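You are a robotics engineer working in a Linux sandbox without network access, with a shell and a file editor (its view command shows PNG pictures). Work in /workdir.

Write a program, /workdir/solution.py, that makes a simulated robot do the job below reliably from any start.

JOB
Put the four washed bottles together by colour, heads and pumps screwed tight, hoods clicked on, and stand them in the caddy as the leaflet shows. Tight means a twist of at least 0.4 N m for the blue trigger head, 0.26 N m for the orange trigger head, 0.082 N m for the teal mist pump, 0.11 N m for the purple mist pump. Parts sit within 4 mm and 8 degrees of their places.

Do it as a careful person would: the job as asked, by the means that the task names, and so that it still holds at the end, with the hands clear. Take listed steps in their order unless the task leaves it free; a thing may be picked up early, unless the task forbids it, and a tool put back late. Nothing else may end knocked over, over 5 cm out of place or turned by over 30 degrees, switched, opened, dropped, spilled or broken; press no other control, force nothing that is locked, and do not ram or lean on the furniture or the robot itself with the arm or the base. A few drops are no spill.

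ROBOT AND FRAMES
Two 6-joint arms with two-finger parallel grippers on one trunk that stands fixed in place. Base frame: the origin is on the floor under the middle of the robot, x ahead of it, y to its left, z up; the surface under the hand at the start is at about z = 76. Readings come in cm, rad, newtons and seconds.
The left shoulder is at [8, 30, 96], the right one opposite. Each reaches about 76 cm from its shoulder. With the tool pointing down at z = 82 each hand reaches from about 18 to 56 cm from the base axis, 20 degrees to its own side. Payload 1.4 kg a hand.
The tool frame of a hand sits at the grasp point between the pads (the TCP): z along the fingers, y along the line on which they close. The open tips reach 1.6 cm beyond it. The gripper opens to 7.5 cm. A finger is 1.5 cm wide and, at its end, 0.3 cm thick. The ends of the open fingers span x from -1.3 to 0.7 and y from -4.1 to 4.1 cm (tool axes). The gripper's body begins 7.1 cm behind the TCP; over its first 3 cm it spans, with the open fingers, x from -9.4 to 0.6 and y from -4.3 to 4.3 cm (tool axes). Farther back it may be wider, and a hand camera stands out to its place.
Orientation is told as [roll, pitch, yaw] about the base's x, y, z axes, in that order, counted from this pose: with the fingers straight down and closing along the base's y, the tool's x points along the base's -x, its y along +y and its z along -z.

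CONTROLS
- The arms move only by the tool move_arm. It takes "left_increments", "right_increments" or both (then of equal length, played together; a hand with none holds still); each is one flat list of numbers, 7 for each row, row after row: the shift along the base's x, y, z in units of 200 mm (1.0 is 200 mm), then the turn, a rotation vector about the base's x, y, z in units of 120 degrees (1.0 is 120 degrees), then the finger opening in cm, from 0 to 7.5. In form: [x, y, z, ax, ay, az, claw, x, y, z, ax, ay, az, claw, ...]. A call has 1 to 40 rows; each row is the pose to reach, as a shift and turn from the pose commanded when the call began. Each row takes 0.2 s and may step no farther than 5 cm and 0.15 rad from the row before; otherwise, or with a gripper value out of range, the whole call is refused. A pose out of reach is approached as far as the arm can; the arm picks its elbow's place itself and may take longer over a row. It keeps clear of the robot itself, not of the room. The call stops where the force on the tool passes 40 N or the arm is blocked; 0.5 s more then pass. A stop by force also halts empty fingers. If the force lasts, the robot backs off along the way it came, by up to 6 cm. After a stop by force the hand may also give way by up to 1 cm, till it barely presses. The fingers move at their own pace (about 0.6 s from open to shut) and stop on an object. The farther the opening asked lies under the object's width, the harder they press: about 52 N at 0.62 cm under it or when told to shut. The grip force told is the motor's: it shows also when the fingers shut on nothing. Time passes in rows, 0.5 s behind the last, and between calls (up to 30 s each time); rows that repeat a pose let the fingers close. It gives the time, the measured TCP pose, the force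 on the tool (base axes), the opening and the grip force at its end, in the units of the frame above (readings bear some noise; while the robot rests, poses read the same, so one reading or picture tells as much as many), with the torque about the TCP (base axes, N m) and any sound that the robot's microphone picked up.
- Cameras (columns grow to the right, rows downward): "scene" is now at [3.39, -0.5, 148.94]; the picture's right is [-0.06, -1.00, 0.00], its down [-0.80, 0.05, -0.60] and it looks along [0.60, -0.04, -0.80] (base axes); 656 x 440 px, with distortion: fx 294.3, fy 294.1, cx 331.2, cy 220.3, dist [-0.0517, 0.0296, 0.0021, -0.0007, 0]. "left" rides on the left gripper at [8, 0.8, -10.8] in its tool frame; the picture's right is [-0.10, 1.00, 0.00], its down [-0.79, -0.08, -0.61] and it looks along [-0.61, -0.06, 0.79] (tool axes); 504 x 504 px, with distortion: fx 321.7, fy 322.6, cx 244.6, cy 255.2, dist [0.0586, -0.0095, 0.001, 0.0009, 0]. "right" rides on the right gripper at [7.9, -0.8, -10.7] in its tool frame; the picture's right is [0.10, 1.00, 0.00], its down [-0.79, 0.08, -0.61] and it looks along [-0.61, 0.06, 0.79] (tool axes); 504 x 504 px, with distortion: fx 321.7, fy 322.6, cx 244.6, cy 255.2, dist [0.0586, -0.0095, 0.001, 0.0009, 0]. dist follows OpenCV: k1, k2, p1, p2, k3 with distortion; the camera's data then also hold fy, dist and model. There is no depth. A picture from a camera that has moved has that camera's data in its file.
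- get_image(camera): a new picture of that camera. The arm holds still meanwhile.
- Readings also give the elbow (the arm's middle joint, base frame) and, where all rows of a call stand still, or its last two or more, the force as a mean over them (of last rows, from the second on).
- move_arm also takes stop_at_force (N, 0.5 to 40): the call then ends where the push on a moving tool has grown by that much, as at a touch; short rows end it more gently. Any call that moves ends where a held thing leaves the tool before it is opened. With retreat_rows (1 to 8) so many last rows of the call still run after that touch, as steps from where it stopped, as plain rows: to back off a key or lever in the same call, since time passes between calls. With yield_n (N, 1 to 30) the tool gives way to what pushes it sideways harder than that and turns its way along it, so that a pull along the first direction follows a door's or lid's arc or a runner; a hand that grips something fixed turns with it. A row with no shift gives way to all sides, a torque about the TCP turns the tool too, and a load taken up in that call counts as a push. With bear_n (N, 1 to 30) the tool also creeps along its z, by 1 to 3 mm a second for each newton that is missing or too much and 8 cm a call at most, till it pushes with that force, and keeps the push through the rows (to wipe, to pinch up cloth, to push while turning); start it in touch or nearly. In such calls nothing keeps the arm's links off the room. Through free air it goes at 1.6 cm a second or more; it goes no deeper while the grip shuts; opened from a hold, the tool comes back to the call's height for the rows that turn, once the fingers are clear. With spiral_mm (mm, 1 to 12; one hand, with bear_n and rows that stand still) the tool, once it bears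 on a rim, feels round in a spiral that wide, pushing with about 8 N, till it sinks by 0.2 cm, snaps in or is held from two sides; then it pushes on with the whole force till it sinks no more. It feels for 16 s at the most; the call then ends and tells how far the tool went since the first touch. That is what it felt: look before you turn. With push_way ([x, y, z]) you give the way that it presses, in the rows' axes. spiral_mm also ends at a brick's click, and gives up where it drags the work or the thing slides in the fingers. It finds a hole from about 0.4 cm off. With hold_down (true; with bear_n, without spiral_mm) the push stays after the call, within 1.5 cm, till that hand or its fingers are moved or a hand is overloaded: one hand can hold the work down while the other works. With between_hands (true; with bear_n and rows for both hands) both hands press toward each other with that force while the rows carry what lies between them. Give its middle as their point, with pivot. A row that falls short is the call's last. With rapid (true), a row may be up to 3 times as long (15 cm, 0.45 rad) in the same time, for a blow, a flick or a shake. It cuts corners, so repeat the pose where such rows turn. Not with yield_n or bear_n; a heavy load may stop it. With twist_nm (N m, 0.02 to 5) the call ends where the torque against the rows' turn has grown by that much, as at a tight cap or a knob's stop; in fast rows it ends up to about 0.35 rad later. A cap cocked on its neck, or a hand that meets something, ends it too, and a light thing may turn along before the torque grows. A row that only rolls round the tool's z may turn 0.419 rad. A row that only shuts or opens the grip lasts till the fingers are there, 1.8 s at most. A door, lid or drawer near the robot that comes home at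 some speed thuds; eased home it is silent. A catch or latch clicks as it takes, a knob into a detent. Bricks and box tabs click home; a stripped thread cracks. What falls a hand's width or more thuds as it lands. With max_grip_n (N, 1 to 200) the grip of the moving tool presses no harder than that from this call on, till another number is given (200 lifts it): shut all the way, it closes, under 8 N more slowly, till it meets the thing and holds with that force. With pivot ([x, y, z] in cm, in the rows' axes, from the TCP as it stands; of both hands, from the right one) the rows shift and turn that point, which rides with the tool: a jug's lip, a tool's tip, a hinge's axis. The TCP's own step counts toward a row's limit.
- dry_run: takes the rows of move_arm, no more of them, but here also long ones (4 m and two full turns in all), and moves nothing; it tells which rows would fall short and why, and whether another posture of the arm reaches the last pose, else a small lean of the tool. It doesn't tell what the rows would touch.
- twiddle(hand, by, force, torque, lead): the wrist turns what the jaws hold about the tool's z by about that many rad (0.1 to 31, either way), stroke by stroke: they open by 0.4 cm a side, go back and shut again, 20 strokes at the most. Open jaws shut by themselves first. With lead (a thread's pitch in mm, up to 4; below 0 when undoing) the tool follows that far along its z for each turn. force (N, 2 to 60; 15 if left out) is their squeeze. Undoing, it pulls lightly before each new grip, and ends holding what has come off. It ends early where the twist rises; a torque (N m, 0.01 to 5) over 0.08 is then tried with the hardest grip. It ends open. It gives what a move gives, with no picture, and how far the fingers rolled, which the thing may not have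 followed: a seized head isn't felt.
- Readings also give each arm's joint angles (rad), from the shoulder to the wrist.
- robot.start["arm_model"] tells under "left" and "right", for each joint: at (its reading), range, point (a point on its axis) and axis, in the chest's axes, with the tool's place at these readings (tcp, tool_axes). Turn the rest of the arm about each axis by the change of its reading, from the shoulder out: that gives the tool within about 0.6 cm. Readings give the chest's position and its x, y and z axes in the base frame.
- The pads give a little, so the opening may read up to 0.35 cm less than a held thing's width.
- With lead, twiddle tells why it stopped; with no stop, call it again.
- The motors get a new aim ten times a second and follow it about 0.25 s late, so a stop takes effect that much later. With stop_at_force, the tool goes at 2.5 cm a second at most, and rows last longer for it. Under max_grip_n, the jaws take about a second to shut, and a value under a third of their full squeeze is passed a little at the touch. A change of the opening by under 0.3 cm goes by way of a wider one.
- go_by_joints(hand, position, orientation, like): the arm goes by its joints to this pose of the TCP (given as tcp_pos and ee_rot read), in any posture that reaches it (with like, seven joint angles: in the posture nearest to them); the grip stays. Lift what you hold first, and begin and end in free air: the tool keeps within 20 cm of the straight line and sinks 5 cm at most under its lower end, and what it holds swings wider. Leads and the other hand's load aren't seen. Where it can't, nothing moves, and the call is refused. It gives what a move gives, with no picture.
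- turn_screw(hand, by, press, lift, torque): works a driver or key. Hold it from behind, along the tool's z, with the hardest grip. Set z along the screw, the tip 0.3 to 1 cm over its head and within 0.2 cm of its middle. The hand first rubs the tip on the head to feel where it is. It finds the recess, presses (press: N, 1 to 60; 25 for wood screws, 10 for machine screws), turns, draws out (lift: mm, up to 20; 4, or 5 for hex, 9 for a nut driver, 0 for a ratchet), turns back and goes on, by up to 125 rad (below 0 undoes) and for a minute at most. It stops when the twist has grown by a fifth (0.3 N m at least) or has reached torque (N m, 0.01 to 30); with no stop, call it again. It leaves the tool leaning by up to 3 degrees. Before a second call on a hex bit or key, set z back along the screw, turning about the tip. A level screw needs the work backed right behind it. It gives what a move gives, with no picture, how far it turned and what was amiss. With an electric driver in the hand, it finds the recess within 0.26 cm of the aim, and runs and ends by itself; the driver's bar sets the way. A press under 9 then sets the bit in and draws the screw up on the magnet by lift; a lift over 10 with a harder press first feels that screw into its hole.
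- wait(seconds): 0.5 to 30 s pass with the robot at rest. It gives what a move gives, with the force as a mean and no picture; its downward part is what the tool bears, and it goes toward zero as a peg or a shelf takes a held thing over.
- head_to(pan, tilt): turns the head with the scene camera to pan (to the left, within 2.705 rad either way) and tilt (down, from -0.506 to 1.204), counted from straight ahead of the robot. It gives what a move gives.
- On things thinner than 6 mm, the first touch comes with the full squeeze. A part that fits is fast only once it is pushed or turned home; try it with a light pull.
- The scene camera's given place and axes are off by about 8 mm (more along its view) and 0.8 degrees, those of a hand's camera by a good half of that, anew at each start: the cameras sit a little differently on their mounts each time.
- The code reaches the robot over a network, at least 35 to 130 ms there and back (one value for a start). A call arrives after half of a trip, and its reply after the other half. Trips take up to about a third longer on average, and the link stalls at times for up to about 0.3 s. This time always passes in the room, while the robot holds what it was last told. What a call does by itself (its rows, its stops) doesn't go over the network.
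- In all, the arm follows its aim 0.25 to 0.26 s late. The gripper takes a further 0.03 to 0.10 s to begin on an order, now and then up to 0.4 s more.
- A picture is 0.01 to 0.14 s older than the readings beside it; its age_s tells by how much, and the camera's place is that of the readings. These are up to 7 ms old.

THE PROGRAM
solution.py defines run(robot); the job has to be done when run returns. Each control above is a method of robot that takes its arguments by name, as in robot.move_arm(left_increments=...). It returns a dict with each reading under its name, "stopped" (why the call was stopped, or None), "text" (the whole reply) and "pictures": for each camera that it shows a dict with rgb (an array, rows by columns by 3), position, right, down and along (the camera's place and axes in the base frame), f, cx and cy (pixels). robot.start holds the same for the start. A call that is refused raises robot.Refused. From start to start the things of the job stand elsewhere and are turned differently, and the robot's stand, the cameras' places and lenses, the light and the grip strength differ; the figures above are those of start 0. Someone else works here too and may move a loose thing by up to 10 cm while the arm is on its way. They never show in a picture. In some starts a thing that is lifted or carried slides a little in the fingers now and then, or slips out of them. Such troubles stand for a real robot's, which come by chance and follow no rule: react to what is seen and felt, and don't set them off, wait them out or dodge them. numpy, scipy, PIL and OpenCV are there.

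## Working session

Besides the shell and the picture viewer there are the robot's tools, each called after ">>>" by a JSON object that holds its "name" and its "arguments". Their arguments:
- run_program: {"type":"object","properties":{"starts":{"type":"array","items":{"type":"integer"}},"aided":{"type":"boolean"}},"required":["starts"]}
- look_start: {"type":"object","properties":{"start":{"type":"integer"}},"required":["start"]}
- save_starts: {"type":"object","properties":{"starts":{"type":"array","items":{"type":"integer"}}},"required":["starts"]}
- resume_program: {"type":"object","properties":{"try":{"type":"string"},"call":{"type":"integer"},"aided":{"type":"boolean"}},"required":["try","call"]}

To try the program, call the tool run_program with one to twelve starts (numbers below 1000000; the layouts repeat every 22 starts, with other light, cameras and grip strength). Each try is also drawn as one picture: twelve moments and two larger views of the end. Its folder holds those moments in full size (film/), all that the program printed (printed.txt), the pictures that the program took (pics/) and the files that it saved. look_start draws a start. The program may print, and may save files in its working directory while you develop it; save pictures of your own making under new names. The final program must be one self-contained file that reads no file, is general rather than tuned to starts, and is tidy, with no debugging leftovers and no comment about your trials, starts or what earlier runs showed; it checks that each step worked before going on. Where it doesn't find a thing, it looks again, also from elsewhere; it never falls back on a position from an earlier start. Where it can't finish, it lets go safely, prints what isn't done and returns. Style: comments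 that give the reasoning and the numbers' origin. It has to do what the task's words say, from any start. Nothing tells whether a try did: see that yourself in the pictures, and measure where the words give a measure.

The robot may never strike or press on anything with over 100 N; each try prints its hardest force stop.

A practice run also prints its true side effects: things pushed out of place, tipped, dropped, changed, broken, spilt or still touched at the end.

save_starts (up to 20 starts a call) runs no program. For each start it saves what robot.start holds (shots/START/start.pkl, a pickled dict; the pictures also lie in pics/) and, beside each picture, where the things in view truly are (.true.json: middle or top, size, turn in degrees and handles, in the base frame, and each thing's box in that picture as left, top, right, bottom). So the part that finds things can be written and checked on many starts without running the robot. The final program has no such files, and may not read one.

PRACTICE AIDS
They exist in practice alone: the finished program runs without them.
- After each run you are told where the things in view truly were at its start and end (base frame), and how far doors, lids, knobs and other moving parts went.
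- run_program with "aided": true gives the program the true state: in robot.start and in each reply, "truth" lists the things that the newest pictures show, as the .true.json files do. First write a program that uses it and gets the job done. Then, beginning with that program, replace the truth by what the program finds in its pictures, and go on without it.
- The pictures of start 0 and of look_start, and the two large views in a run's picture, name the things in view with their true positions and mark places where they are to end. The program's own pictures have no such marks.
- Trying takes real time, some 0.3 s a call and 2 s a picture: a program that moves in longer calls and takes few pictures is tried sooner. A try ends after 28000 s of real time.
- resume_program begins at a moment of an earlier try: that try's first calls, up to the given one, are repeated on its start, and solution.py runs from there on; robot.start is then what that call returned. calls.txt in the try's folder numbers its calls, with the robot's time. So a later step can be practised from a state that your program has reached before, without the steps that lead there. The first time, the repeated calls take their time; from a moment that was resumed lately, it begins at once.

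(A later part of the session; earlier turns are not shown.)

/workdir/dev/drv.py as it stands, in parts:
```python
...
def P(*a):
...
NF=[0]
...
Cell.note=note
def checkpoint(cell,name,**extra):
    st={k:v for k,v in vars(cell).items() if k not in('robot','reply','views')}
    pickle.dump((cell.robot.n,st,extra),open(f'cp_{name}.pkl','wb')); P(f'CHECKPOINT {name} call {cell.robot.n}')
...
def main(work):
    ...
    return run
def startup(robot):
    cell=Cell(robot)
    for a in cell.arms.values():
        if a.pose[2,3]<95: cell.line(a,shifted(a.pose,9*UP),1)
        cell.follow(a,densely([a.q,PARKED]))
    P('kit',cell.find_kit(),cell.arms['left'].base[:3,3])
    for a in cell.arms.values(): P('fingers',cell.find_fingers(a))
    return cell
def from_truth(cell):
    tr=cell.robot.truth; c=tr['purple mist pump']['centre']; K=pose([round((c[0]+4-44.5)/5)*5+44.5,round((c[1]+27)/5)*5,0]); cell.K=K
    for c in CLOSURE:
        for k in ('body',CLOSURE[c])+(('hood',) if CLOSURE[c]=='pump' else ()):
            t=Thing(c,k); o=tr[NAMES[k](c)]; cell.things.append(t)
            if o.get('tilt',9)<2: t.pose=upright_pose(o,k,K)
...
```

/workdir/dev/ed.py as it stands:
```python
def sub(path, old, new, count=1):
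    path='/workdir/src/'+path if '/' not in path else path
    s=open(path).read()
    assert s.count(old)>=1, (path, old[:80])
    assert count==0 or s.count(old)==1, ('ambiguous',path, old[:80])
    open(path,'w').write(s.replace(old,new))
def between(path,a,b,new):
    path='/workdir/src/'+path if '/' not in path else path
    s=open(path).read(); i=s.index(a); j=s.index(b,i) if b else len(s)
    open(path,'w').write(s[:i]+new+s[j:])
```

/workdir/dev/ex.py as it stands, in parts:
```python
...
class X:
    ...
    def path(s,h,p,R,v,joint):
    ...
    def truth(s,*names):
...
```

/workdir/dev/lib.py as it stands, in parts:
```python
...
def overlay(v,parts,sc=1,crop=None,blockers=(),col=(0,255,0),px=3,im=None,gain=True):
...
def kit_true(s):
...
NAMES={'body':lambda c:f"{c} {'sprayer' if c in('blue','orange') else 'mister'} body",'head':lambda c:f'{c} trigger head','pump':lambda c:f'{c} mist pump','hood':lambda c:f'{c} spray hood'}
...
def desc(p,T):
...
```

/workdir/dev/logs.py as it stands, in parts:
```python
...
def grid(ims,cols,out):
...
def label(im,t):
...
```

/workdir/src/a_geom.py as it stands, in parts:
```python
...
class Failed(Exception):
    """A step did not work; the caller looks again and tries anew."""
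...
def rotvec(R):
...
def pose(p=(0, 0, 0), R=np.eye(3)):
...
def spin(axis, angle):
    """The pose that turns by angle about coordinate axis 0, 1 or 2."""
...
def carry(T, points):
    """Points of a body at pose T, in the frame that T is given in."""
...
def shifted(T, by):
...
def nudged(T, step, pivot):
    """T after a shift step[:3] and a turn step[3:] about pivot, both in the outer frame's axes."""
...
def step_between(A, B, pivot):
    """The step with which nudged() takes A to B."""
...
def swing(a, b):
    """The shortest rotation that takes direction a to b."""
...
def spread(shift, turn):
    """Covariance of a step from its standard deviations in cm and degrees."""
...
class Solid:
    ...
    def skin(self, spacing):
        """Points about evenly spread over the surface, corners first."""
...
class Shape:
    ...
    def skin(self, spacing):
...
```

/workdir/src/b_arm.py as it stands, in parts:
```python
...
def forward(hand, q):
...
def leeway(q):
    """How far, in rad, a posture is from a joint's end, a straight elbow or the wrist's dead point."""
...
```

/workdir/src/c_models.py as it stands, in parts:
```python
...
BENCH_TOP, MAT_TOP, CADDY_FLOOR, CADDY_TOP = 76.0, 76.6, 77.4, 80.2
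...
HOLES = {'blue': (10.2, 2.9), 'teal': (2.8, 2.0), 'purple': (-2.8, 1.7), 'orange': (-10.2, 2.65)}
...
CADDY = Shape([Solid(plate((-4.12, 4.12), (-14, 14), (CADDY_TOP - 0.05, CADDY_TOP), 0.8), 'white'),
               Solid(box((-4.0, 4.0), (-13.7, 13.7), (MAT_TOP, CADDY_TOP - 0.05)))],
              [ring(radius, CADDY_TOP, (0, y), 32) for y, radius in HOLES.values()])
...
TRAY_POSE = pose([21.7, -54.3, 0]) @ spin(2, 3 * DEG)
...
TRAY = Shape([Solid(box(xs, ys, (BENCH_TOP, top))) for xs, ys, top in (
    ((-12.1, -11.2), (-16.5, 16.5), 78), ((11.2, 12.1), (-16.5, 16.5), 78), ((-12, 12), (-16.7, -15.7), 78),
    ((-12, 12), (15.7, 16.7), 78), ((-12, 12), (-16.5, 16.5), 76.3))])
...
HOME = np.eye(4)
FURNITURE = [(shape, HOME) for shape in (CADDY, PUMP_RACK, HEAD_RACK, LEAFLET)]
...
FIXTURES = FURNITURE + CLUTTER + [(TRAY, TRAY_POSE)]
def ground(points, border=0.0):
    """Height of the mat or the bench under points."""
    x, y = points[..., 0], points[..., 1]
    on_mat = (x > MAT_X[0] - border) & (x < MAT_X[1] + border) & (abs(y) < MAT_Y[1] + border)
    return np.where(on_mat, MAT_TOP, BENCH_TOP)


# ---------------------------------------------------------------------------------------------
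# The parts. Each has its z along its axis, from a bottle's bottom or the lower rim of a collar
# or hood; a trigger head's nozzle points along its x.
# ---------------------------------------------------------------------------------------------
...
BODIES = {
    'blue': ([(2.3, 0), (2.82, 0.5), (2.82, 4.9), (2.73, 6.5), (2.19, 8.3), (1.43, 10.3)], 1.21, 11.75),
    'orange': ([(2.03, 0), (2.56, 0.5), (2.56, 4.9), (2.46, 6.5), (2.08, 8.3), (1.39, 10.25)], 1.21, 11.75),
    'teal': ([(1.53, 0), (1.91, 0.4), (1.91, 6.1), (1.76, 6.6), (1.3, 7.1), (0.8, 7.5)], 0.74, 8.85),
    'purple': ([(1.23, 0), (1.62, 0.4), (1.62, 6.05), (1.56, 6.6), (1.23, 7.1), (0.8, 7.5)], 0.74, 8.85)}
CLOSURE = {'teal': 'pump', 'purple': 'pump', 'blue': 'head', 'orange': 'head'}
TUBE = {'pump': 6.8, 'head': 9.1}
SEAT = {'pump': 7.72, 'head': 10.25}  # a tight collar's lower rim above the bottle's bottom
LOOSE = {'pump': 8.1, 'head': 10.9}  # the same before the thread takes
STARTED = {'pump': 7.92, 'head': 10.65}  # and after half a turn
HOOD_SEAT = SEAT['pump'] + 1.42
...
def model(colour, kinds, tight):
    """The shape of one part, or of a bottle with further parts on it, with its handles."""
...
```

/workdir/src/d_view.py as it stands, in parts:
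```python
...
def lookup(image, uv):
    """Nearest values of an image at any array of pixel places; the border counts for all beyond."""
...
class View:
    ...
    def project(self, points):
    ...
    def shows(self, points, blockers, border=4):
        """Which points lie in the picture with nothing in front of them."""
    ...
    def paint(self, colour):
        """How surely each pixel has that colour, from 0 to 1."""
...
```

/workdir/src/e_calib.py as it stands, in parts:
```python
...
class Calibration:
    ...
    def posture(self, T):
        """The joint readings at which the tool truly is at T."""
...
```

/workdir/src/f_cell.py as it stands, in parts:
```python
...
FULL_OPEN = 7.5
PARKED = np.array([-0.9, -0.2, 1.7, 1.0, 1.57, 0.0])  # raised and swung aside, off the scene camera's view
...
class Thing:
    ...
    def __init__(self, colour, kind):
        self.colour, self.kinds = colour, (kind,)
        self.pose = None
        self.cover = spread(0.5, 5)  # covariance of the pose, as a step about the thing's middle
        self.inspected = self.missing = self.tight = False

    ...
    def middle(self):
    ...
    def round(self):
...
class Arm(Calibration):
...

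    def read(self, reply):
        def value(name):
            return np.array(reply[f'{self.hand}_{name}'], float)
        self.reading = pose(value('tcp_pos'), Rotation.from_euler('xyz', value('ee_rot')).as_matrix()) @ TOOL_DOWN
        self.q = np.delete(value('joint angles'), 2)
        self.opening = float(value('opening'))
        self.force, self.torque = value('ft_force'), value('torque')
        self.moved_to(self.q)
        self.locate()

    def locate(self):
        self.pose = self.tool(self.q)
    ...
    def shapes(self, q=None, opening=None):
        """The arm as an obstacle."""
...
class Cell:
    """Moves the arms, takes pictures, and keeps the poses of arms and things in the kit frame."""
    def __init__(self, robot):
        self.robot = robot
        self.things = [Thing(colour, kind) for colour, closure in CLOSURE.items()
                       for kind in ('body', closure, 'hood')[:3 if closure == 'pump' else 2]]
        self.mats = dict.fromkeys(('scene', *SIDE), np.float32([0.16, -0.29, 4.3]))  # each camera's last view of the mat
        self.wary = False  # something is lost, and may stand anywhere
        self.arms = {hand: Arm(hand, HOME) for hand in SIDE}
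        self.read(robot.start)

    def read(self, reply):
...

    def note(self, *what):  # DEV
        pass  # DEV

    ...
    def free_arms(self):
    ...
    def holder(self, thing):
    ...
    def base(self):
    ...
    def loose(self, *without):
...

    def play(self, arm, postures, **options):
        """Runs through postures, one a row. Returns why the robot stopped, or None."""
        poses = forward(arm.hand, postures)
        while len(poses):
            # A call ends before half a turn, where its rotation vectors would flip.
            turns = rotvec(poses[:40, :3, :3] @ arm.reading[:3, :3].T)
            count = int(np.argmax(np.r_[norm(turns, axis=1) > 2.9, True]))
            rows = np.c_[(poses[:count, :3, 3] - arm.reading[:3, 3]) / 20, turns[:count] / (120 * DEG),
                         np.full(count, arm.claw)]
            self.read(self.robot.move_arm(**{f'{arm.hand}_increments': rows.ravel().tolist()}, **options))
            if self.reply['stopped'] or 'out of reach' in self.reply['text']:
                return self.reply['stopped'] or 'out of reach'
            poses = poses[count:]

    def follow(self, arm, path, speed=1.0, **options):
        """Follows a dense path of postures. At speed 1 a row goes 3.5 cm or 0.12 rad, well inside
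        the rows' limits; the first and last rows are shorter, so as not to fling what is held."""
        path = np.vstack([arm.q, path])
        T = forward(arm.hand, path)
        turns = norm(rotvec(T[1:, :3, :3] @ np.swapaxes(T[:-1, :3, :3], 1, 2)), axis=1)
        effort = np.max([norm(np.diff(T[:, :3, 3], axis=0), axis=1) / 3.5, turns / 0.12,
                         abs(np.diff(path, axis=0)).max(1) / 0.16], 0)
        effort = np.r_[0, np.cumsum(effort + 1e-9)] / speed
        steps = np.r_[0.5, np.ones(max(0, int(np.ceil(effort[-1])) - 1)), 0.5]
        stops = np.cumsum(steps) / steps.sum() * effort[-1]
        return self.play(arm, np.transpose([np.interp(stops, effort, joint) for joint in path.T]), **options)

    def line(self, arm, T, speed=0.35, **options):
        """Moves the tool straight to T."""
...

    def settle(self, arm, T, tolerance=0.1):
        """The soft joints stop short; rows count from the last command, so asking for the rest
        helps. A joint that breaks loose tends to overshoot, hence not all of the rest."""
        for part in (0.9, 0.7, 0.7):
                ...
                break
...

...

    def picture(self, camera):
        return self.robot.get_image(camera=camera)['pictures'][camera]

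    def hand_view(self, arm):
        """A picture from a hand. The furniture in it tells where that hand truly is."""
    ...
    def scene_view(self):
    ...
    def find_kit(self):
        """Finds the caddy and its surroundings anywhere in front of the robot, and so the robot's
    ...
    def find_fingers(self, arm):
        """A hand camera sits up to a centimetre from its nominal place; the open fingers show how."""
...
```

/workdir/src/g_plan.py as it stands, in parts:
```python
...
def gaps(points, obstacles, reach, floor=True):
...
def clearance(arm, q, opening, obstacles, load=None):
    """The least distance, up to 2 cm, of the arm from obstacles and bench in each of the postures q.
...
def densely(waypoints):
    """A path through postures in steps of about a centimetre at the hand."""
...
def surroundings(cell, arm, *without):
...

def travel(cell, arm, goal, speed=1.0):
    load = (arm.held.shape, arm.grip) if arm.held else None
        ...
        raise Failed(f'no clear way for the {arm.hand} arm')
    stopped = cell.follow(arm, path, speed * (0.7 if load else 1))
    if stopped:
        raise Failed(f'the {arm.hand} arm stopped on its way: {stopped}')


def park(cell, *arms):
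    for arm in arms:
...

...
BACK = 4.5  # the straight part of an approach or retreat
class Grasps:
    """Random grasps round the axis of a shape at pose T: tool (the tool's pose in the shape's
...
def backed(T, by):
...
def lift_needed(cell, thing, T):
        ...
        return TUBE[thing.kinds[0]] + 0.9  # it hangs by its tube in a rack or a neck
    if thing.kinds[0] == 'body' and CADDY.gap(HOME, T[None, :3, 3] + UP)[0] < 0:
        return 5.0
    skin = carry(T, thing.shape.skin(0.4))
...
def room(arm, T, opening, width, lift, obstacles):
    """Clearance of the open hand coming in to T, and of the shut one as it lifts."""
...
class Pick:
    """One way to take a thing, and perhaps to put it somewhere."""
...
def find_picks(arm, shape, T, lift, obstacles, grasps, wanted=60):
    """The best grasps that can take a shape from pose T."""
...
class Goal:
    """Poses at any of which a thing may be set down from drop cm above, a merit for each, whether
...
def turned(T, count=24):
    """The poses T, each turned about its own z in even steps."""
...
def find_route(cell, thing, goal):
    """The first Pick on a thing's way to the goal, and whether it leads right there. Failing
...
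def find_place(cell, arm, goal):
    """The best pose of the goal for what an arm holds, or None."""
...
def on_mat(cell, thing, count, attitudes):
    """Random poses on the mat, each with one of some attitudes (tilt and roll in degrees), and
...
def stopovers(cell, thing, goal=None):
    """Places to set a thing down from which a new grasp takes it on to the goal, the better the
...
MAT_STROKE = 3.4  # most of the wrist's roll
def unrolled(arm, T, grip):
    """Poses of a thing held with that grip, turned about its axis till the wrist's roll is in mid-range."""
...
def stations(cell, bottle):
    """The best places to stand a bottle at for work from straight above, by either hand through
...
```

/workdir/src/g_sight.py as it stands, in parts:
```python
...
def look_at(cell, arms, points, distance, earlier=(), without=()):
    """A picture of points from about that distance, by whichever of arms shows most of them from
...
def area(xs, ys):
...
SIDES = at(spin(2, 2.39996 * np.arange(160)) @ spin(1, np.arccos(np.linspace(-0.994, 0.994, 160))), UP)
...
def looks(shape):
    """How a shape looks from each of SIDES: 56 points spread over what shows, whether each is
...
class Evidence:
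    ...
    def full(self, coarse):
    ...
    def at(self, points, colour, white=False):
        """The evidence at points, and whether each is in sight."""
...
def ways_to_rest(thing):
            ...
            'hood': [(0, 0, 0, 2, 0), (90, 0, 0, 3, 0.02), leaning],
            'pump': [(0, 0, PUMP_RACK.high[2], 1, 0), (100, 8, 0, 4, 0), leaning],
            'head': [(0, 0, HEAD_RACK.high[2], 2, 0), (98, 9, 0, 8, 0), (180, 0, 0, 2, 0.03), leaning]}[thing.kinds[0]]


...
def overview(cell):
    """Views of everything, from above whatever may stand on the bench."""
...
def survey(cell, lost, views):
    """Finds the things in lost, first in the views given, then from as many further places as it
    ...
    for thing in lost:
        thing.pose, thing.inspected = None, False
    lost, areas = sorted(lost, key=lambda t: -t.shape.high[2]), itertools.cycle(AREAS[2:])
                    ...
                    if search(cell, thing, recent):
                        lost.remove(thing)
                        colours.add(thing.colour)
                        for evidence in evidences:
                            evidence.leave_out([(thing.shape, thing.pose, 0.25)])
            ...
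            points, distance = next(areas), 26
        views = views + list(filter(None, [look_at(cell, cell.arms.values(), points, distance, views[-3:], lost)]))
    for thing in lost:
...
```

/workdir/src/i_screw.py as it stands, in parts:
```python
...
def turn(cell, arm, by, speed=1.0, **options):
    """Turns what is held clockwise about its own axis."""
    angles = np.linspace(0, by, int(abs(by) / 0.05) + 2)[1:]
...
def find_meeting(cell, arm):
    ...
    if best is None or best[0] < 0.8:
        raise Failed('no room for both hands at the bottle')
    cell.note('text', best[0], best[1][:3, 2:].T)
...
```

```bash
cd /workdir/dev; cat > ../src/h_hands.py <<'E'


# ---------------------------------------------------------------------------------------------
# Taking a thing and setting it down. A picture before each touch and after each grasp puts the
# thing's pose right as that hand sees it, so that what is left of the arm's error cancels.
# ---------------------------------------------------------------------------------------------

def creep(cell, arm, T, force=20):
    """A straight move among things. Joint friction alone reads as up to 15 N."""
    stopped = cell.line(arm, T, stop_at_force=force)
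    if stopped:
        raise Failed(f'the {arm.hand} hand met something: {stopped}')


def touch_down(cell, arm, force):
    """Sinks till the hand presses down with that force."""
    cell.move(arm, [[0] * 6] * 4, bear_n=force, push_way=[0, 0, -1])


def approach(cell, arm, thing, tool, opening):
    """Brings the fingers to BACK short of tool, a pose in the thing's frame. It looks from farther
    off first, in case someone has moved the thing to where the hand is going."""
    park(cell, cell.other(arm))
    T = thing.pose @ tool
    hovers = arm.posture(np.array([shifted(backed(T, back), rise * UP)
                                   for back, rise in ((10, 4), (12, 1), (7, 5), (9, 0), (4, 4), (BACK, 0))]))
    gap = np.min([clearance(arm, hovers, o, surroundings(cell, arm)) for o in (opening, arm.opening)], 0)
    travel(cell, arm, hovers[np.argmax(np.minimum(gap, 0.8) * (leeway(hovers) > 0.04))])
    cell.jaws(arm, opening)
    see_resting(cell, arm, thing, look(cell, arm))
    travel(cell, arm, arm.posture(backed(thing.pose @ tool, BACK)))
    arm.refuge = arm.pose
    see_resting(cell, arm, thing, look(cell, arm))


def come_in(cell, arm, T):
    """The joints' friction is the same all along a straight way, so the hand settles on the way in."""
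    cell.line(arm, backed(T, BACK - 1))
    cell.line(arm, backed(T, 2.4))
    cell.settle(arm, backed(T, 2.4))
    creep(cell, arm, T)
    cell.settle(arm, T, 0.12)


def grasp(cell, thing, pick):
    arm = pick.arm
    approach(cell, arm, thing, pick.tool, pick.opening)
    T = thing.pose @ pick.tool
    if room(arm, T[None], np.array([pick.opening]), np.array([pick.width]), 0, FIXTURES + cell.loose(thing))[0] < 0:
        raise Failed(f'the {thing} lies otherwise than it seemed')
    arm.pick = pick
    come_in(cell, arm, T)
    # Shutting centres the thing between the pads.
    grip = inv(arm.pose) @ thing.pose
    cell.jaws(arm, 0)
    if not -0.45 < arm.opening - pick.width < 0.25:
        thing.missing = True
        raise Failed(f'the fingers missed the {thing}')
    arm.held, arm.grip, arm.refuge = thing, pose((grip - inv(pick.tool))[:3, 3] * [1, 0, 1]) @ inv(pick.tool), None
    arm.locate()


def take(cell, thing, pick):
    arm = pick.arm
    grasp(cell, thing, pick)
    creep(cell, arm, shifted(arm.pose, pick.lift * UP), 25)
    # A tube is too thin to show in the fingers' opening.
    if not see_held(cell, arm, look(cell, arm)) and pick.what == 'tube':
        arm.held, thing.missing = None, True
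        raise Failed(f'the fingers missed the {thing}')


def let_go(cell, arm):
    thing, arm.held = arm.held, None
    arm.refuge = backed(arm.pose, BACK)
    cell.jaws(arm, arm.pick.opening)
    arm.pick = None
    cell.line(arm, backed(arm.pose, BACK))
    see_resting(cell, arm, thing, look(cell, arm))


def bring(cell, arm, goal, drop, base=None):
    """Takes what is held to drop over the goal, which may be a place on another thing, the base.
    Returns the tool's pose for the goal itself."""
    goal = inv(base.pose) @ goal if base else goal

    def tool():
        return (base.pose if base else HOME) @ goal @ inv(arm.grip)
    park(cell, cell.other(arm))
    travel(cell, arm, arm.posture(shifted(tool(), (drop + 0.5) * UP)))
    arm.refuge = arm.pose
    for _ in range(3):
        view = look(cell, arm)
        seen = see_held(cell, arm, view)
        if base:
            see_resting(cell, arm, base, view)
            if not seen:
                raise Failed(f'the {arm.held} does not show in the fingers')
        foot = arm.held.shape.low[2] * UP  # the point that goes in first
        error = at(tool() @ arm.grip, foot) - at(arm.held.pose, foot)
        cell.settle(arm, shifted(tool(), drop * UP), point=at(arm.grip, foot))
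        if norm(error[:2]) < 0.8:
            break
    return tool()


def put_down(cell, arm, goal, drop):
    T = bring(cell, arm, goal, drop)
    creep(cell, arm, shifted(T, 0.6 * UP))
    cell.settle(arm, shifted(T, 0.5 * UP), 0.15)
    creep(cell, arm, shifted(T, 0.1 * UP))
    touch_down(cell, arm, 3)
    let_go(cell, arm)


def set_aside(cell, arm, goal=None):
    """Sets down what is held: where it serves the goal, else where it rests well, else anyhow."""
    def choices():
        onward = stopovers(cell, arm.held, goal)
        yield onward
        yield stopovers(cell, arm.held, onward if goal else None)
        yield stopovers(cell, arm.held)
        yield Goal(on_mat(cell, arm.held, 4000, RNG.uniform([50, -180], [130, 180], (500, 2)))[0], 3)
    place = next((p for p in (find_place(cell, arm, c) for c in choices()) if p is not None), None)
    if place is None:
        raise Failed(f'no place to set the {arm.held} down')
    put_down(cell, arm, place, 3)


def fetch(cell, thing, goal):
    """Gets a thing into a hand that can set it at the goal. Returns that arm and the pose to use."""
    for _ in range(14):
        arm = cell.holder(thing)
        if arm:
            place = find_place(cell, arm, goal)
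            if place is not None and arm.pick.what != 'tube':
                return arm, place
            set_aside(cell, arm, goal)
            continue
        inspect(cell, thing)
        pick, direct = find_route(cell, thing, goal)
        if not pick:
            work_free(cell, thing)
            continue
        take(cell, thing, pick)
        if not direct:
            put_down(cell, pick.arm, pick.goal, 3)
    raise Failed(f'no grasp takes the {thing} where it has to go')
E
cat > ../src/g_track.py <<'E'


# ---------------------------------------------------------------------------------------------
# Keeping track of things that have been found
# ---------------------------------------------------------------------------------------------

def without_spin(thing, cover):
    """A round thing's turn about its own axis does not show, so a fit shall leave it alone."""
    keep = np.eye(6)
    if thing.round:
        keep[3:, 3:] -= 0.99 * np.outer(thing.pose[:3, 2], thing.pose[:3, 2])
    return keep @ cover @ keep.T


def resting(thing, shift, turn):
    """Covariance for a thing that may have moved along its support, but hardly off it."""
    if abs(thing.pose[2, 2]) > 0.995:
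        return spread([shift, shift, 0.06], [0.7, 0.7, turn])
    return spread([shift, shift, 0.15], [turn / 2, turn / 2, turn])


def level(thing):
    """What stands on mat, bench or the caddy's floor is truly upright and at that height."""
    floor = CADDY_FLOOR if in_caddy(thing.pose) else ground(thing.middle)
    if thing.standing and thing.kinds[0] not in TUBE and abs(thing.pose[2, 3] - floor) < 0.6:
        thing.pose = pose([*thing.middle[:2], floor], swing(thing.pose[:3, 2], UP) @ thing.pose[:3, :3])


def refit(cell, thing, views, cover, tries=2, least=0.65):
    """Moves a thing's noted pose to where the views show it. False if they do not show it there."""
    blockers = [(s, T, 0.03) for s, T in FURNITURE + cell.loose(thing)]
    cover = without_spin(thing, cover)
    fit = max((Fit(views, [(thing.shape, thing.pose)], thing.middle, cover, blockers, 3) for _ in range(tries)),
              key=lambda f: f.support)
    cell.note('fit', thing, views, fit)
    T = fit.move @ thing.pose
    if fit.count < 20 or fit.support < least or all(agreement(cell, view, thing, T) < 0.2 for view in views):
        return False
    thing.pose, thing.missing = T, False
    return True


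def agreement(cell, view, thing, T):
    """How much of its colour a view shows where a thing at pose T has it; 1 if too little of that is
    in sight. At the right pose this is above 0.25, and nearly always above 0.5."""
    towards = at(inv(T), view.pose[:3, 3]) - thing.shape.centre
    points, white, _ = (table[np.argmax(SIDES @ towards)] for table in looks(thing.shape))
    points = carry(T, points[~white])
    seen = view.shows(points, [(s, A, 0.3) for s, A in FURNITURE + cell.loose(thing) + [(TRAY, TRAY_POSE)]])
    if seen.sum() < 8 or seen.mean() < 0.4:
        return 1.0
    return lookup(view.paint(thing.colour), view.project(points[seen])[0]).mean()


def check(cell, view):
    """Notes the things that a view shows to be gone from their places."""
    for thing in cell.things:
        if thing.pose is not None and not cell.holder(thing) and agreement(cell, view, thing, thing.pose) < 0.2:
            thing.missing = True
            cell.note('text', thing, 'MISSING')
    return view


def look(cell, arm):
    return check(cell, cell.hand_view(arm))


def see_resting(cell, arm, thing, view):
    """Finds a thing that should rest about where it is noted; failing that, looks a little wider."""
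    level(thing)
    doubt = arm.doubt(arm.q, thing.middle)
    if not (refit(cell, thing, [view], resting(thing, 0.3, 4) + doubt, least=0.75)
            or refit(cell, thing, [view], resting(thing, 0.7, 10) + doubt, 4)):
        thing.missing = True
        raise Failed(f'the {thing} is not where it was')
    thing.inspected = True


def see_held(cell, arm, view):
    """Flat pads fix a thing sideways, but it can slide along them and swivel between them."""
    thing = arm.held
    axes = np.kron(np.eye(2), arm.pose[:3, :3])
    axes[:3, 3:] = np.cross(arm.pose[:3, :3].T, thing.middle - arm.pose[:3, 3]).T
    for slide, swivel, tries, least in ((0.2, 4, 2, 0.8), (0.6, 14, 5, 0.68)):
        cover = axes @ spread([slide, 0.05, slide], [1, swivel, 1]) @ axes.T
        cover[3:, 3:] += np.outer(thing.pose[:3, 2], thing.pose[:3, 2]) * (0.6 * swivel * DEG) ** 2
        if refit(cell, thing, [view], cover, tries, least):
            arm.grip = inv(arm.pose) @ thing.pose
            return True
    return False


def inspect(cell, thing):
    """What lies is seen from close by and from two sides before a grasp is chosen for it."""
    if thing.standing or thing.inspected:
        return
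    views = []
    for _ in range(2):
        points = carry(thing.pose, thing.shape.skin(1.5))
        views += filter(None, [look_at(cell, cell.free_arms(), points, 19, views, [thing])])
    if views and not refit(cell, thing, views, spread(0.35, 5), 3):
        thing.missing = True
        raise Failed(f'the {thing} is not where it was')
    thing.inspected = True


def find_missing(cell):
    """Looks for what is gone from its place: from the head, then round where it was, then elsewhere."""
    lost = [thing for thing in cell.things if thing.missing]
    if not lost:
        return
    hints = [thing.middle for thing in lost if thing.pose is not None]
    for thing in lost:
        thing.pose = None
    cell.wary = True
    try:
        park(cell, *cell.arms.values())
        views = [check(cell, cell.scene_view())]
        for x, y, _ in hints[:2]:
            views += filter(None, [look_at(cell, cell.free_arms(), area((x - 9, x + 9), (y - 9, y + 9)), 27, views)])
    finally:
        cell.wary = False
    survey(cell, [thing for thing in cell.things if thing.missing], views)
E
cat > ../src/j_screw.py <<'E'


# ---------------------------------------------------------------------------------------------
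# Screwing. A bottle on the mat just spins along, and beside the upper hand there is no room for
# a second one down there. So one stroke on the mat starts the thread, and the rest is done in
# the air, with the other hand round the bottle.
# ---------------------------------------------------------------------------------------------

TIGHT = {'blue': 0.4, 'orange': 0.26, 'teal': 0.082, 'purple': 0.11}  # N m, from the job
AIR_STROKE = 2.4


def stand_ready(cell, bottle):
    """Stands a bottle where a hand can work on it from straight above."""
    stays, poses, merits = stations(cell, bottle)
    if not stays:
        put_down(cell, *fetch(cell, bottle, Goal(turned(poses, 12), 3, np.repeat(merits, 12))), 3)


def on_neck(closure, bottle):
    T = inv(bottle.pose) @ closure.pose
    return bottle.standing and norm(T[:2, 3]) < 0.5 and abs(T[2, 3] - LOOSE[closure.kinds[0]]) < 0.7 and T[2, 2] > 0.98


def insert(cell, closure, bottle):
    """Feeds a pump's or head's tube into the neck till the collar rests on it."""
    stand_ready(cell, bottle)
    kind = closure.kinds[0]
    drop = BODIES[bottle.colour][2] + 0.7 + TUBE[kind] - LOOSE[kind]  # the tube's tip 0.7 over the lip
    arm, goal = fetch(cell, closure, Goal(turned(bottle.pose @ pose(LOOSE[kind] * UP), 48), drop, twisting=2))
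    goal = inv(bottle.pose) @ goal
    T = bring(cell, arm, bottle.pose @ goal, drop, bottle)
    for height in (drop - 2.5, 1.4):
        creep(cell, arm, shifted(T, height * UP))
        view = look(cell, arm)
        see_held(cell, arm, view)
        see_resting(cell, arm, bottle, view)
        axis = inv(bottle.pose) @ closure.pose
        lip = at(axis, (BODIES[bottle.colour][2] - axis[2, 3]) * UP)
        if norm(lip[:2]) > BODIES[bottle.colour][1]:
            raise Failed(f'the tube of the {closure} missed the neck')
        T = bottle.pose @ goal @ inv(arm.grip)
        cell.settle(arm, shifted(T, (height - 0.3) * UP), point=arm.grip[:3, 3])
    creep(cell, arm, shifted(T, 0.2 * UP))
    touch_down(cell, arm, 4)
    if not on_neck(closure, bottle):
        raise Failed(f'the {closure} does not sit on its neck')


def turn(cell, arm, by, speed=1.0, **options):
    """Turns what is held clockwise about its own axis."""
    angles = np.linspace(0, by, int(abs(by) / 0.05) + 2)[1:]
    return cell.follow(arm, arm.posture(arm.held.pose @ spin(2, -angles) @ inv(arm.grip)), speed, **options)


def turning_room(arm, thing, tool, obstacles):
    """How far back and how far on an arm can turn a standing thing with that grasp."""
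    found = []
    for way in (-1, 1):
        q = arm.posture(thing.pose @ spin(2, -way * np.arange(1, 44) * 0.1) @ tool)
        free = (leeway(q) > 0.1) & (clearance(arm, q, 3.0, obstacles) > 0.4)
        found.append(0.1 * np.argmin(np.r_[free, False]))
    return found


def twisting_pick(cell, thing, bottle):
    """A grasp from straight above that can turn a pump or head through the longest stroke."""
    # The collar sinks as it is screwed on, so the fingertips keep that much farther off the shoulder.
    others = FIXTURES + cell.loose(thing, bottle)
    obstacles, found = others + [(bottle.shape, shifted(bottle.pose, 0.6 * UP))] * (thing is not bottle), []
    for arm in cell.free_arms():
        grasps = Grasps(thing.shape, thing.pose, 3000, Goal(thing.pose, 3, from_above=True))
        grasps.keep(grasps.twists)
        for pick in find_picks(arm, thing.shape, thing.pose, 3, obstacles, grasps)[:12]:
            back, on = turning_room(arm, thing, pick.tool, others)
            found.append((pick.merit + 3 * min(back + on, MAT_STROKE) + 0.3 * on, pick))
    if not found:
        raise Failed(f'no hand reaches the {thing} from above')
    return max(found, key=lambda f: f[0])[1]


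def start_thread(cell, closure, bottle):
    """Turns a pump or head that sits on its neck till the bottle hangs from it."""
    arm, kind, obstacles = cell.holder(closure), closure.kinds[0], FIXTURES + cell.loose(closure, bottle)
    if arm and not (arm.pick.twists and sum(turning_room(arm, closure, inv(arm.grip), obstacles)) > 2.8):
        return let_go(cell, arm)
    if not arm:
        pick = twisting_pick(cell, closure, bottle)
        grasp(cell, closure, pick)
        arm = pick.arm
        see_held(cell, arm, look(cell, arm))
    for force in (10, 14, 18):
        back, on = turning_room(arm, closure, inv(arm.grip), obstacles)
        back = min(back, max(MAT_STROKE - on, 0))
        arm.refuge = None
        turn(cell, arm, -back)
        touch_down(cell, arm, 5)
        turn(cell, arm, min(back + on, MAT_STROKE), bear_n=force, push_way=[0, 0, -1])
        down, standing = arm.pose, closure.pose @ pose(-LOOSE[kind] * UP)
        creep(cell, arm, shifted(down, 3 * UP))
        view, supports = cell.hand_view(arm), []
        see_held(cell, arm, view)
        blockers = [(s, T, 0.03) for s, T in FURNITURE + cell.loose(bottle)]
        for bottle.pose in (closure.pose @ pose(-STARTED[kind] * UP), standing):
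            level(bottle)
            cover = without_spin(bottle, spread(0.15, 0.7))
            supports.append(Fit([view], [(bottle.shape, bottle.pose)], bottle.middle, cover, blockers, 3).support)
        cell.note('text', 'hanging, standing', supports)
        if supports[0] > max(supports[1], 0.7):
            bottle.kinds += (kind,)
            cell.things.remove(closure)
            arm.held, arm.grip = bottle, arm.grip @ pose(-STARTED[kind] * UP)
            return arm.locate()
        arm.refuge = shifted(down, (TUBE[kind] + 1.5) * UP)
        see_resting(cell, arm, bottle, view)
        creep(cell, arm, pose(bottle.pose[:3, 3] + (LOOSE[kind] + 0.3) * UP, closure.pose[:3, :3]) @ inv(arm.grip))
    raise Failed(f'the thread of the {closure} does not take')


def find_meeting(cell, arm):
    """A pose in the air for the held bottle, at the start of a stroke, and a Pick for the other
    hand, such that both hands have room all through the stroke."""
    other, shape, count = cell.other(arm), arm.held.shape, 20000
    places = RNG.uniform([26, -20, 81], [46, 20, 94], (count, 3))
    T = unrolled(arm, arm.base @ pose(places, rot(RNG.normal(0, 0.25, (count, 3)) * [1, 1, 0])), arm.grip)
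    sweep = spin(2, np.linspace(AIR_STROKE, -AIR_STROKE, 7) / 2) @ inv(arm.grip)
    ease = leeway(arm.posture(T[:, None] @ sweep[::2])).min(1)
    T, ease = T[ease > 0.2], ease[ease > 0.2]
    grasps = Grasps(shape, pose(99 * UP), 20000, handles=['body'])
    height, lean = grasps.tool[:, 2, 3], np.arccos(-grasps.tool[:, 2, 2])
    grasps.keep((height > 2) & (height < 4.5) & (lean > 80 * DEG) & (grasps.merit > grasps.merit.max() - 0.2))
    i, k = RNG.integers(len(T), size=60000), RNG.integers(len(grasps.tool), size=60000)
    tools = T[i] @ grasps.tool[k]
    ease = np.minimum(ease[i], np.minimum(*(leeway(other.posture(backed(tools, back))) for back in (0, 7))))
    obstacles, best = FIXTURES + cell.loose(arm.held), None
    for j in np.argsort(-np.minimum(ease, 0.4) - T[i, 2, 2])[:60]:
        holding = other.posture(np.array([backed(tools[j], back) for back in (0, 3.5, 7)]))
        turning = arm.posture(T[i[j]] @ sweep)
        gap = min(clearance(other, holding, FULL_OPEN, obstacles + arm.shapes(turning[0])).min(),
                  clearance(arm, turning, arm.opening, obstacles + other.shapes(holding[0], FULL_OPEN)).min(),
                  gaps(carry(T[i[j]], shape.skin(0.7)), obstacles, 2).min())
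        if ease[j] > 0.1 and (best is None or gap > best[0] + 0.2):
            best = gap, j
    if best is None or best[0] < 0.8:
        raise Failed('no room for both hands at the bottle')
    pick = Pick(other, grasps, k[best[1]], 0, 0)
    pick.tool, pick.opening = spin(2, -AIR_STROKE / 2) @ pick.tool, FULL_OPEN
    return T[i[best[1]]] @ spin(2, AIR_STROKE / 2), pick


def tighten(cell, bottle):
    """Screws a started pump or head home while the other hand holds the bottle."""
    arm = cell.holder(bottle)
    if not (arm and arm.pick.twists):
        stand_ready(cell, bottle)
        pick = twisting_pick(cell, bottle, bottle)
        take(cell, bottle, pick)
        arm = pick.arm
    other = cell.other(arm)
    start, pick = find_meeting(cell, arm)
    park(cell, other)
    cell.jaws(other, FULL_OPEN)
    travel(cell, arm, arm.posture(start @ inv(arm.grip)))
    see_held(cell, arm, cell.hand_view(arm))
    travel(cell, other, other.posture(backed(bottle.pose @ pick.tool, 6.5)))
    start, view = arm.pose, cell.hand_view(other)
    doubt = spread(0.2, 1) + other.doubt(other.q, bottle.middle) + arm.doubt(arm.q, bottle.middle)
    if not refit(cell, bottle, [view], 2 * doubt, 4):
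        raise Failed(f'the {other.hand} hand does not see the {bottle}')
    other.pick, other.refuge = pick, other.pose
    come_in(cell, other, bottle.pose @ pick.tool)
    screw_home(cell, arm, start, pick.width)
    bottle.tight = True
    arm.grip = arm.grip @ pose((STARTED[bottle.kinds[1]] - SEAT[bottle.kinds[1]]) * UP)
    retreat(cell, other)
    park(cell, other)


def screw_home(cell, arm, start, width):
    """The twist rises over the thread's last 30 degrees and then meets a hard stop. It is read to
    some 0.1 N m, so the aim lies well above what the job asks. The holding hand grips only so hard
    that it slips at a little more (at 0.47 times force times width), which spares the thread."""
    other = cell.other(arm)
    aim = 1.5 * TIGHT[arm.held.colour] + 0.2
    for _ in range(8):
        cell.jaws(other, 0, (aim + 0.25) / (0.47 * width / 100))
        if abs(other.opening - width + 0.1) > 0.4:
            raise Failed(f'the {other.hand} hand missed the {arm.held}')
        done, careful, reached = 0.0, 0, 0
        while done < AIR_STROKE - 0.1:
            before = arm.pose
            if careful:
                stopped = turn(cell, arm, 0.05)
            else:
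                stopped = turn(cell, arm, AIR_STROKE - done, 0.7, twist_nm=0.22)
            done += max(norm(rotvec(arm.pose[:3, :3] @ before[:3, :3].T)), 0.04)
            twist = (arm.torque - other.torque) @ arm.held.pose[:3, 2] / 2
            cell.note('text', f'twist {twist:.2f} done {done:.2f}')
            careful = 3 if stopped or twist > 0.2 else max(careful - 1, 0)
            reached = reached + 1 if twist > aim else 0
            if reached == 2:
                return
        cell.jaws(other, FULL_OPEN)
        turn(cell, arm, -norm(rotvec(arm.pose[:3, :3] @ start[:3, :3].T)))
        cell.settle(arm, start, 0.15, at(arm.grip, 3 * UP))
    raise Failed(f'the {arm.held} does not come tight')
E
cat > ../src/k_job.py <<'E'


# ---------------------------------------------------------------------------------------------
# The job
# ---------------------------------------------------------------------------------------------

def click_on(cell, hood, bottle):
    """Presses a hood over its pump till it is heard to snap, which takes 8 to 10 N."""
    stand_ready(cell, bottle)
    arm, goal = fetch(cell, hood, Goal(turned(bottle.pose @ pose(HOOD_SEAT * UP)), 2.5, from_above=True))
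    T = bring(cell, arm, goal, 2.5, bottle)
    cell.heard = ''
    creep(cell, arm, shifted(T, 1.0 * UP))
    cell.settle(arm, shifted(T, 0.8 * UP))
    for force in (6, 12, 16, 22):
        touch_down(cell, arm, force)
        if 'snap' in cell.heard:
            bottle.kinds += ('hood',)
            cell.things.remove(hood)
            arm.held = bottle
            return let_go(cell, arm)
    raise Failed(f'the {hood} does not click on')


def place_in_caddy(bottle):
    """The leaflet shows both nozzles pointing to the left."""
    return pose([0, HOLES[bottle.colour][0], CADDY_FLOOR]) @ spin(2, np.pi / 2)


def stowed(bottle):
    """The job allows 4 mm and 8 degrees. A hole leaves its bottle only 1 mm of play, so one that
    looks down in it is in its place; the nozzle's turn is seen to about 2 degrees."""
    T = inv(place_in_caddy(bottle)) @ bottle.pose
    return norm(T[:3, 3]) < 0.6 and T[2, 2] > np.cos(5 * DEG) and (bottle.round or T[0, 0] > np.cos(5 * DEG))


def stow(cell, bottle):
    T, drop = place_in_caddy(bottle), CADDY_TOP - CADDY_FLOOR + 0.9
    put_down(cell, *fetch(cell, bottle, Goal(turned(T) if bottle.round else T, drop)), drop)
    if not stowed(bottle):
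        raise Failed(f'the {bottle} does not stand right in the caddy')


def next_step(cell, colour):
    """What is to be done next for one colour: a description, the function and its things."""
    bottle, closure, hood = (cell.part(colour, kind) for kind in ('body', CLOSURE[colour], 'hood'))
    for thing in filter(None, (bottle, closure, hood)):
        if thing.missing:
            return f'find the {thing}', give_up, thing
    if closure:
        return f'screw the {closure} on', start_thread if on_neck(closure, bottle) else insert, closure, bottle
    if not bottle.tight:
        return f'tighten the {colour} {CLOSURE[colour]}', tighten, bottle
    if hood:
        return f'click the {hood} on', click_on, hood, bottle
    if cell.holder(bottle) or not stowed(bottle):
        return f'stand the {bottle} in the caddy', stow, bottle


def give_up(_, thing):
    raise Failed(f'the {thing} is nowhere to be seen')


def get_ready(cell):
    """Raises the hands out of the head's view, and finds the furniture and the hand cameras' places."""
    for arm in cell.arms.values():
        cell.line(arm, shifted(arm.pose, max(0, 97.5 - arm.pose[2, 3]) * UP), 1)
        cell.follow(arm, densely([arm.q, PARKED]))
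    for pan, tilt in ((None, None), (0, 0.9), (-0.3, 0.9), (0.3, 0.9), (0, 0.65)):
        if pan is not None:
            cell.read(cell.robot.head_to(pan=pan, tilt=tilt))
        if cell.find_kit():
            break
    else:
        raise Failed('the caddy is nowhere to be seen')
    for arm in cell.arms.values():
        any(cell.find_fingers(arm) for _ in range(3))


def work(cell):
    """Takes the colours in the leaflet's order, pumps before heads. After three failures with one
    it goes on to the others and comes back, since one thing may lie in another's way."""
    failures, in_a_row, checked = dict.fromkeys(CLOSURE, 0), 0, False
    while True:
        left = [colour for colour in CLOSURE if failures[colour] < 12 and next_step(cell, colour)]
        if checked and not left:
            return
        colour = min(left, key=lambda c: failures[c] // 3, default=None)
        try:
            for arm in cell.arms.values():
                retreat(cell, arm) if in_a_row else None
                if arm.held and (arm.held.colour != colour or in_a_row > 1):
                    set_aside(cell, arm)
            if colour:
                find_missing(cell)
                what, step, *things = next_step(cell, colour) or (None, None)
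                cell.note('text', 'STEP', what)
                step and step(cell, *things)
            else:
                look_over(cell)
            in_a_row, checked = 0, not colour
        except Failed as reason:
            print(f'{reason}; trying again')
            cell.note('text', 'FAILED', reason)
            in_a_row += 1
            for c in [colour] if colour else failures:
                failures[c] += 1
            checked = in_a_row > 40


def look_over(cell):
    """A last look at the caddy, with the hands clear afterwards."""
    view = look_at(cell, cell.free_arms(), area((-3, 3), (-13, 13)) + 6 * UP, 30)
    for bottle in cell.things if view else ():
        if not bottle.missing and stowed(bottle):
            level(bottle)
            bottle.missing = not refit(cell, bottle, [view], resting(bottle, 0.15, 3), least=0.55)
    park(cell, *cell.arms.values())


def run(robot):
    cell = Cell(robot)
    try:
        get_ready(cell)
        survey(cell, cell.things, overview(cell))
        work(cell)
    except Failed as reason:
        print(reason)
    undone = [step[0] for step in (next_step(cell, colour) for colour in CLOSURE) if step]
    print('Not done: ' + ', '.join(undone) if undone else 'All four bottles stand finished in the caddy.')
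E
rm ../src/i_screw.py; cat > ../src/i_shift.py <<'E'


def work_free(cell, thing):
    raise Failed(f'the {thing} cannot be taken')
E
python - <<'E'
from ed import *
f='f_cell.py'
between(f,'    def read(self, reply):\n        self.reply','    def note(','''    def read(self, reply):
        self.reply, self.heard = reply, self.heard + reply['text'].partition('heard:')[2]
        for arm in self.arms.values():
            arm.read(reply)
        for arm in self.arms.values():
            if arm.held and arm.opening < min(0.5, arm.pick.width - 0.45):
                thing, arm.held = arm.held, None
                thing.missing = True
                raise Failed(f'the {thing} slipped out of the fingers')

''')
sub(f,"        self.wary = False  #","        self.heard = ''\n        self.wary = False  #")
sub(f,"        self.cover = spread(0.5, 5)  # covariance of the pose, as a step about the thing's middle\n","")
sub(f,"self.inspected = self.missing = self.tight = False","self.missing, self.inspected, self.tight = True, False, False")
between(f,'    def play(self','    def follow(','''    def move(self, arm, steps, **options):
        """One call of move_arm; each of the steps is a shift in cm and a turn in rad."""
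        rows = np.c_[np.array(steps) / np.repeat([20, 120 * DEG], 3), np.full(len(steps), arm.claw)]
        try:
            reply = self.robot.move_arm(**{f'{arm.hand}_increments': rows.ravel().tolist()}, **options)
        except self.robot.Refused as reason:
            raise Failed(f'the robot refused a move: {reason}')
        self.read(reply)

    def play(self, arm, postures, **options):
        """Runs through postures, one a row. Returns why the robot stopped, or None."""
        poses = forward(arm.hand, postures)
        while len(poses):
            # A call ends before half a turn, where its rotation vectors would flip.
            steps = step_between(arm.reading, poses[:40], arm.reading[:3, 3])
            count = int(np.argmax(np.r_[norm(steps[:, 3:], axis=1) > 2.9, True]))
            self.move(arm, steps[:count], **options)
            if self.reply['stopped'] or 'out of reach' in self.reply['text']:
                return self.reply['stopped'] or 'out of reach'
            poses = poses[count:]

''')
between(f,'    def settle(self','    def picture(','''    def settle(self, arm, T, tolerance=0.1, point=(0, 0, 0)):
        """The soft joints stop short; rows count from the last command, so asking for the rest
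        helps. A joint that breaks loose tends to overshoot, hence not all of the rest. What counts
        is the place of a point given in the tool frame."""
        for part in (0.9, 0.7, 0.7, 0.7):
            pivot = at(arm.pose, point)
            error = step_between(arm.pose, T, pivot)
            if norm(error[:3]) < tolerance and norm(error[3:]) < 0.8 * DEG:
                break
            self.line(arm, nudged(arm.pose, part * error, pivot))

    def jaws(self, arm, opening, force=200):
        arm.claw = float(np.clip(opening, 0, FULL_OPEN))
        self.move(arm, [[0] * 6], max_grip_n=force)

''')
g='g_plan.py'
sub(g,"""    stopped = cell.follow(arm, path, speed * (0.7 if load else 1))
""","""    arm.refuge = None
    stopped = cell.follow(arm, path, 0.7 if load else 1)
""")
sub(g,"def travel(cell, arm, goal, speed=1.0):","def travel(cell, arm, goal):")
sub(g,"""def park(cell, *arms):""",'''def retreat(cell, arm):
    """Takes a hand back from among things, letting go of whatever it has not properly taken."""
    if arm.pick and not arm.held:
        cell.jaws(arm, max(arm.pick.opening, arm.opening))
        arm.pick = None
    refuge, arm.refuge = arm.refuge, None
    if refuge is not None:
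        cell.line(arm, refuge, stop_at_force=25)


def park(cell, *arms):''')
sub(g,"    if thing.kinds[0] == 'body' and CADDY.gap(HOME, T[None, :3, 3] + UP)[0] < 0:\n","    if thing.kinds[0] == 'body' and in_caddy(T):\n")
sub('c_models.py',"""    return np.where(on_mat, MAT_TOP, BENCH_TOP)
""","""    return np.where(on_mat, MAT_TOP, BENCH_TOP)


def in_caddy(T):
    return CADDY.gap(HOME, T[None, :3, 3] + 0.5 * UP)[0] < 0
""")
s='g_sight.py'
sub(s,"thing.pose, thing.inspected = None, False","thing.pose, thing.missing, thing.inspected = None, True, False")
sub(s,"                        lost.remove(thing)\n","                        lost.remove(thing)\n                        thing.missing = False\n")
sub(s,"look_at(cell, cell.arms.values(), points, distance, views[-3:], lost)","look_at(cell, cell.free_arms(), points, distance, views[-3:], lost)")
sub(s,"(100, 8, 0, 4, 0), leaning]","(100, 8, 0, 4, 0), (0, 0, MAT_TOP + LOOSE['pump'], 1, 0.01), leaning]")
sub(s,"(180, 0, 0, 2, 0.03), leaning]}","(180, 0, 0, 2, 0.03),\n                     (0, 0, MAT_TOP + LOOSE['head'], 2, 0.01), leaning]}")
between('/workdir/dev/drv.py','def startup(','def from_truth(','')
E
cat > ../solution.py <<'E'
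import sys
sys.path.insert(0,'/workdir/dev')
from drv import *
run=main(lib.run)
E
cat lg.sh; python -c "
import drv"
```

```text
#!/bin/bash
# short view of a run's log
grep -vE "^ #[0-9]+ (pic|t[0-9.]+  [lr] n[0-9]+ .*/[0-9.]+( \{'[a-z_]+': [0-9.]+\})? *$)" /workdir/runs/$1/log.txt | cut -c1-${2:-220}
```

```bash
cd /workdir/dev; python - <<'E'
from ed import *
d='/workdir/dev/drv.py'
between(d,'NF=[0]','def checkpoint(','''NF=[0,0]
START=int(os.getcwd().split('start')[-1]) if 'start' in os.getcwd() else 0
def note(self,what,*args):
    if what=='text':
        P('  ',*args)
        if args[0]=='STEP': NF[1]+=1; P(f'   cpu {time.process_time():.0f}'); checkpoint(self,f's{NF[1]}',reply={k:v for k,v in self.reply.items() if k!='pictures'})
        return
    if what=='pick': return P('   PICK',args[0],desc(args[1],args[0].pose),*args[2:])
    thing,views,fit=args
    NF[0]+=1; T=fit.move@thing.pose
    st=step_between(thing.pose,T,thing.middle); tr=''
    if self.robot.truth:
        try:
            o=self.robot.truth[NAMES[thing.kinds[0]](thing.colour)]; sh=model(thing.colour,thing.kinds[:1],False)
            tr=f"TRUE err{at(T,(sh.low+sh.high)/2)-at(inv(kit_true(START)),o['centre'])} tilt{o.get('tilt')}"
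        except KeyError: pass
    P(f'  fit{NF[0]} {thing} n{fit.count} sup{fit.support:.2f} d{st[:3]} r{(st[3:]/DEG).round(1)} -> {T[:3,3]} ax{T[:3,2]}',tr)
    ims=[]
    for v in views[:4]:
        uv,d=v.project(thing.middle[None]); w=float(np.clip(v.f/d[0]*(np.ptp(thing.shape.corners[:,2])+4),60,400)); sc=400/w
        try: im=overlay(v,[(thing.shape,T)],sc,(uv[0,0]-w/2,uv[0,1]-w/2,w,w),px=4)
        except Exception: continue
        if im.size: ims.append(label(im,f'{NF[0]} #{self.robot.n} {thing} {fit.support:.2f}'))
    os.makedirs('fits',exist_ok=True)
    try: grid(ims,len(ims),f'fits/{NF[0]:03d}.jpg')
    except Exception: pass
Cell.note=note
''')
sub('h_hands.py',"""    arm = pick.arm
    approach(""","""    arm = pick.arm
    cell.note('pick', thing, pick)
    approach(""")
E
cat > sm.sh <<'E'
#!/bin/bash
# summary of runs: steps, failures, stops
for d in /workdir/runs/$1*; do echo "== $(basename $d) $(grep -c . $d/log.txt) lines; $(grep -oE '^ #[0-9]+ t[0-9.]+' $d/log.txt | tail -1) $(grep -E '^cpu' $d/log.txt)"
grep -E "FAILED|MISSING|Traceback|Error|STOP (?!the torque)${2:+|$2}" $d/log.txt | cut -c1-${3:-200}; grep STOP $d/log.txt | grep -v "torque grew" | sed -E 's/^ (#[0-9]+) .*STOP/  \1 STOP/' | cut -c1-160; tail -1 $d/printed.txt; done
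E
chmod +x sm.sh; cd ..
```

```text
(no output)
```

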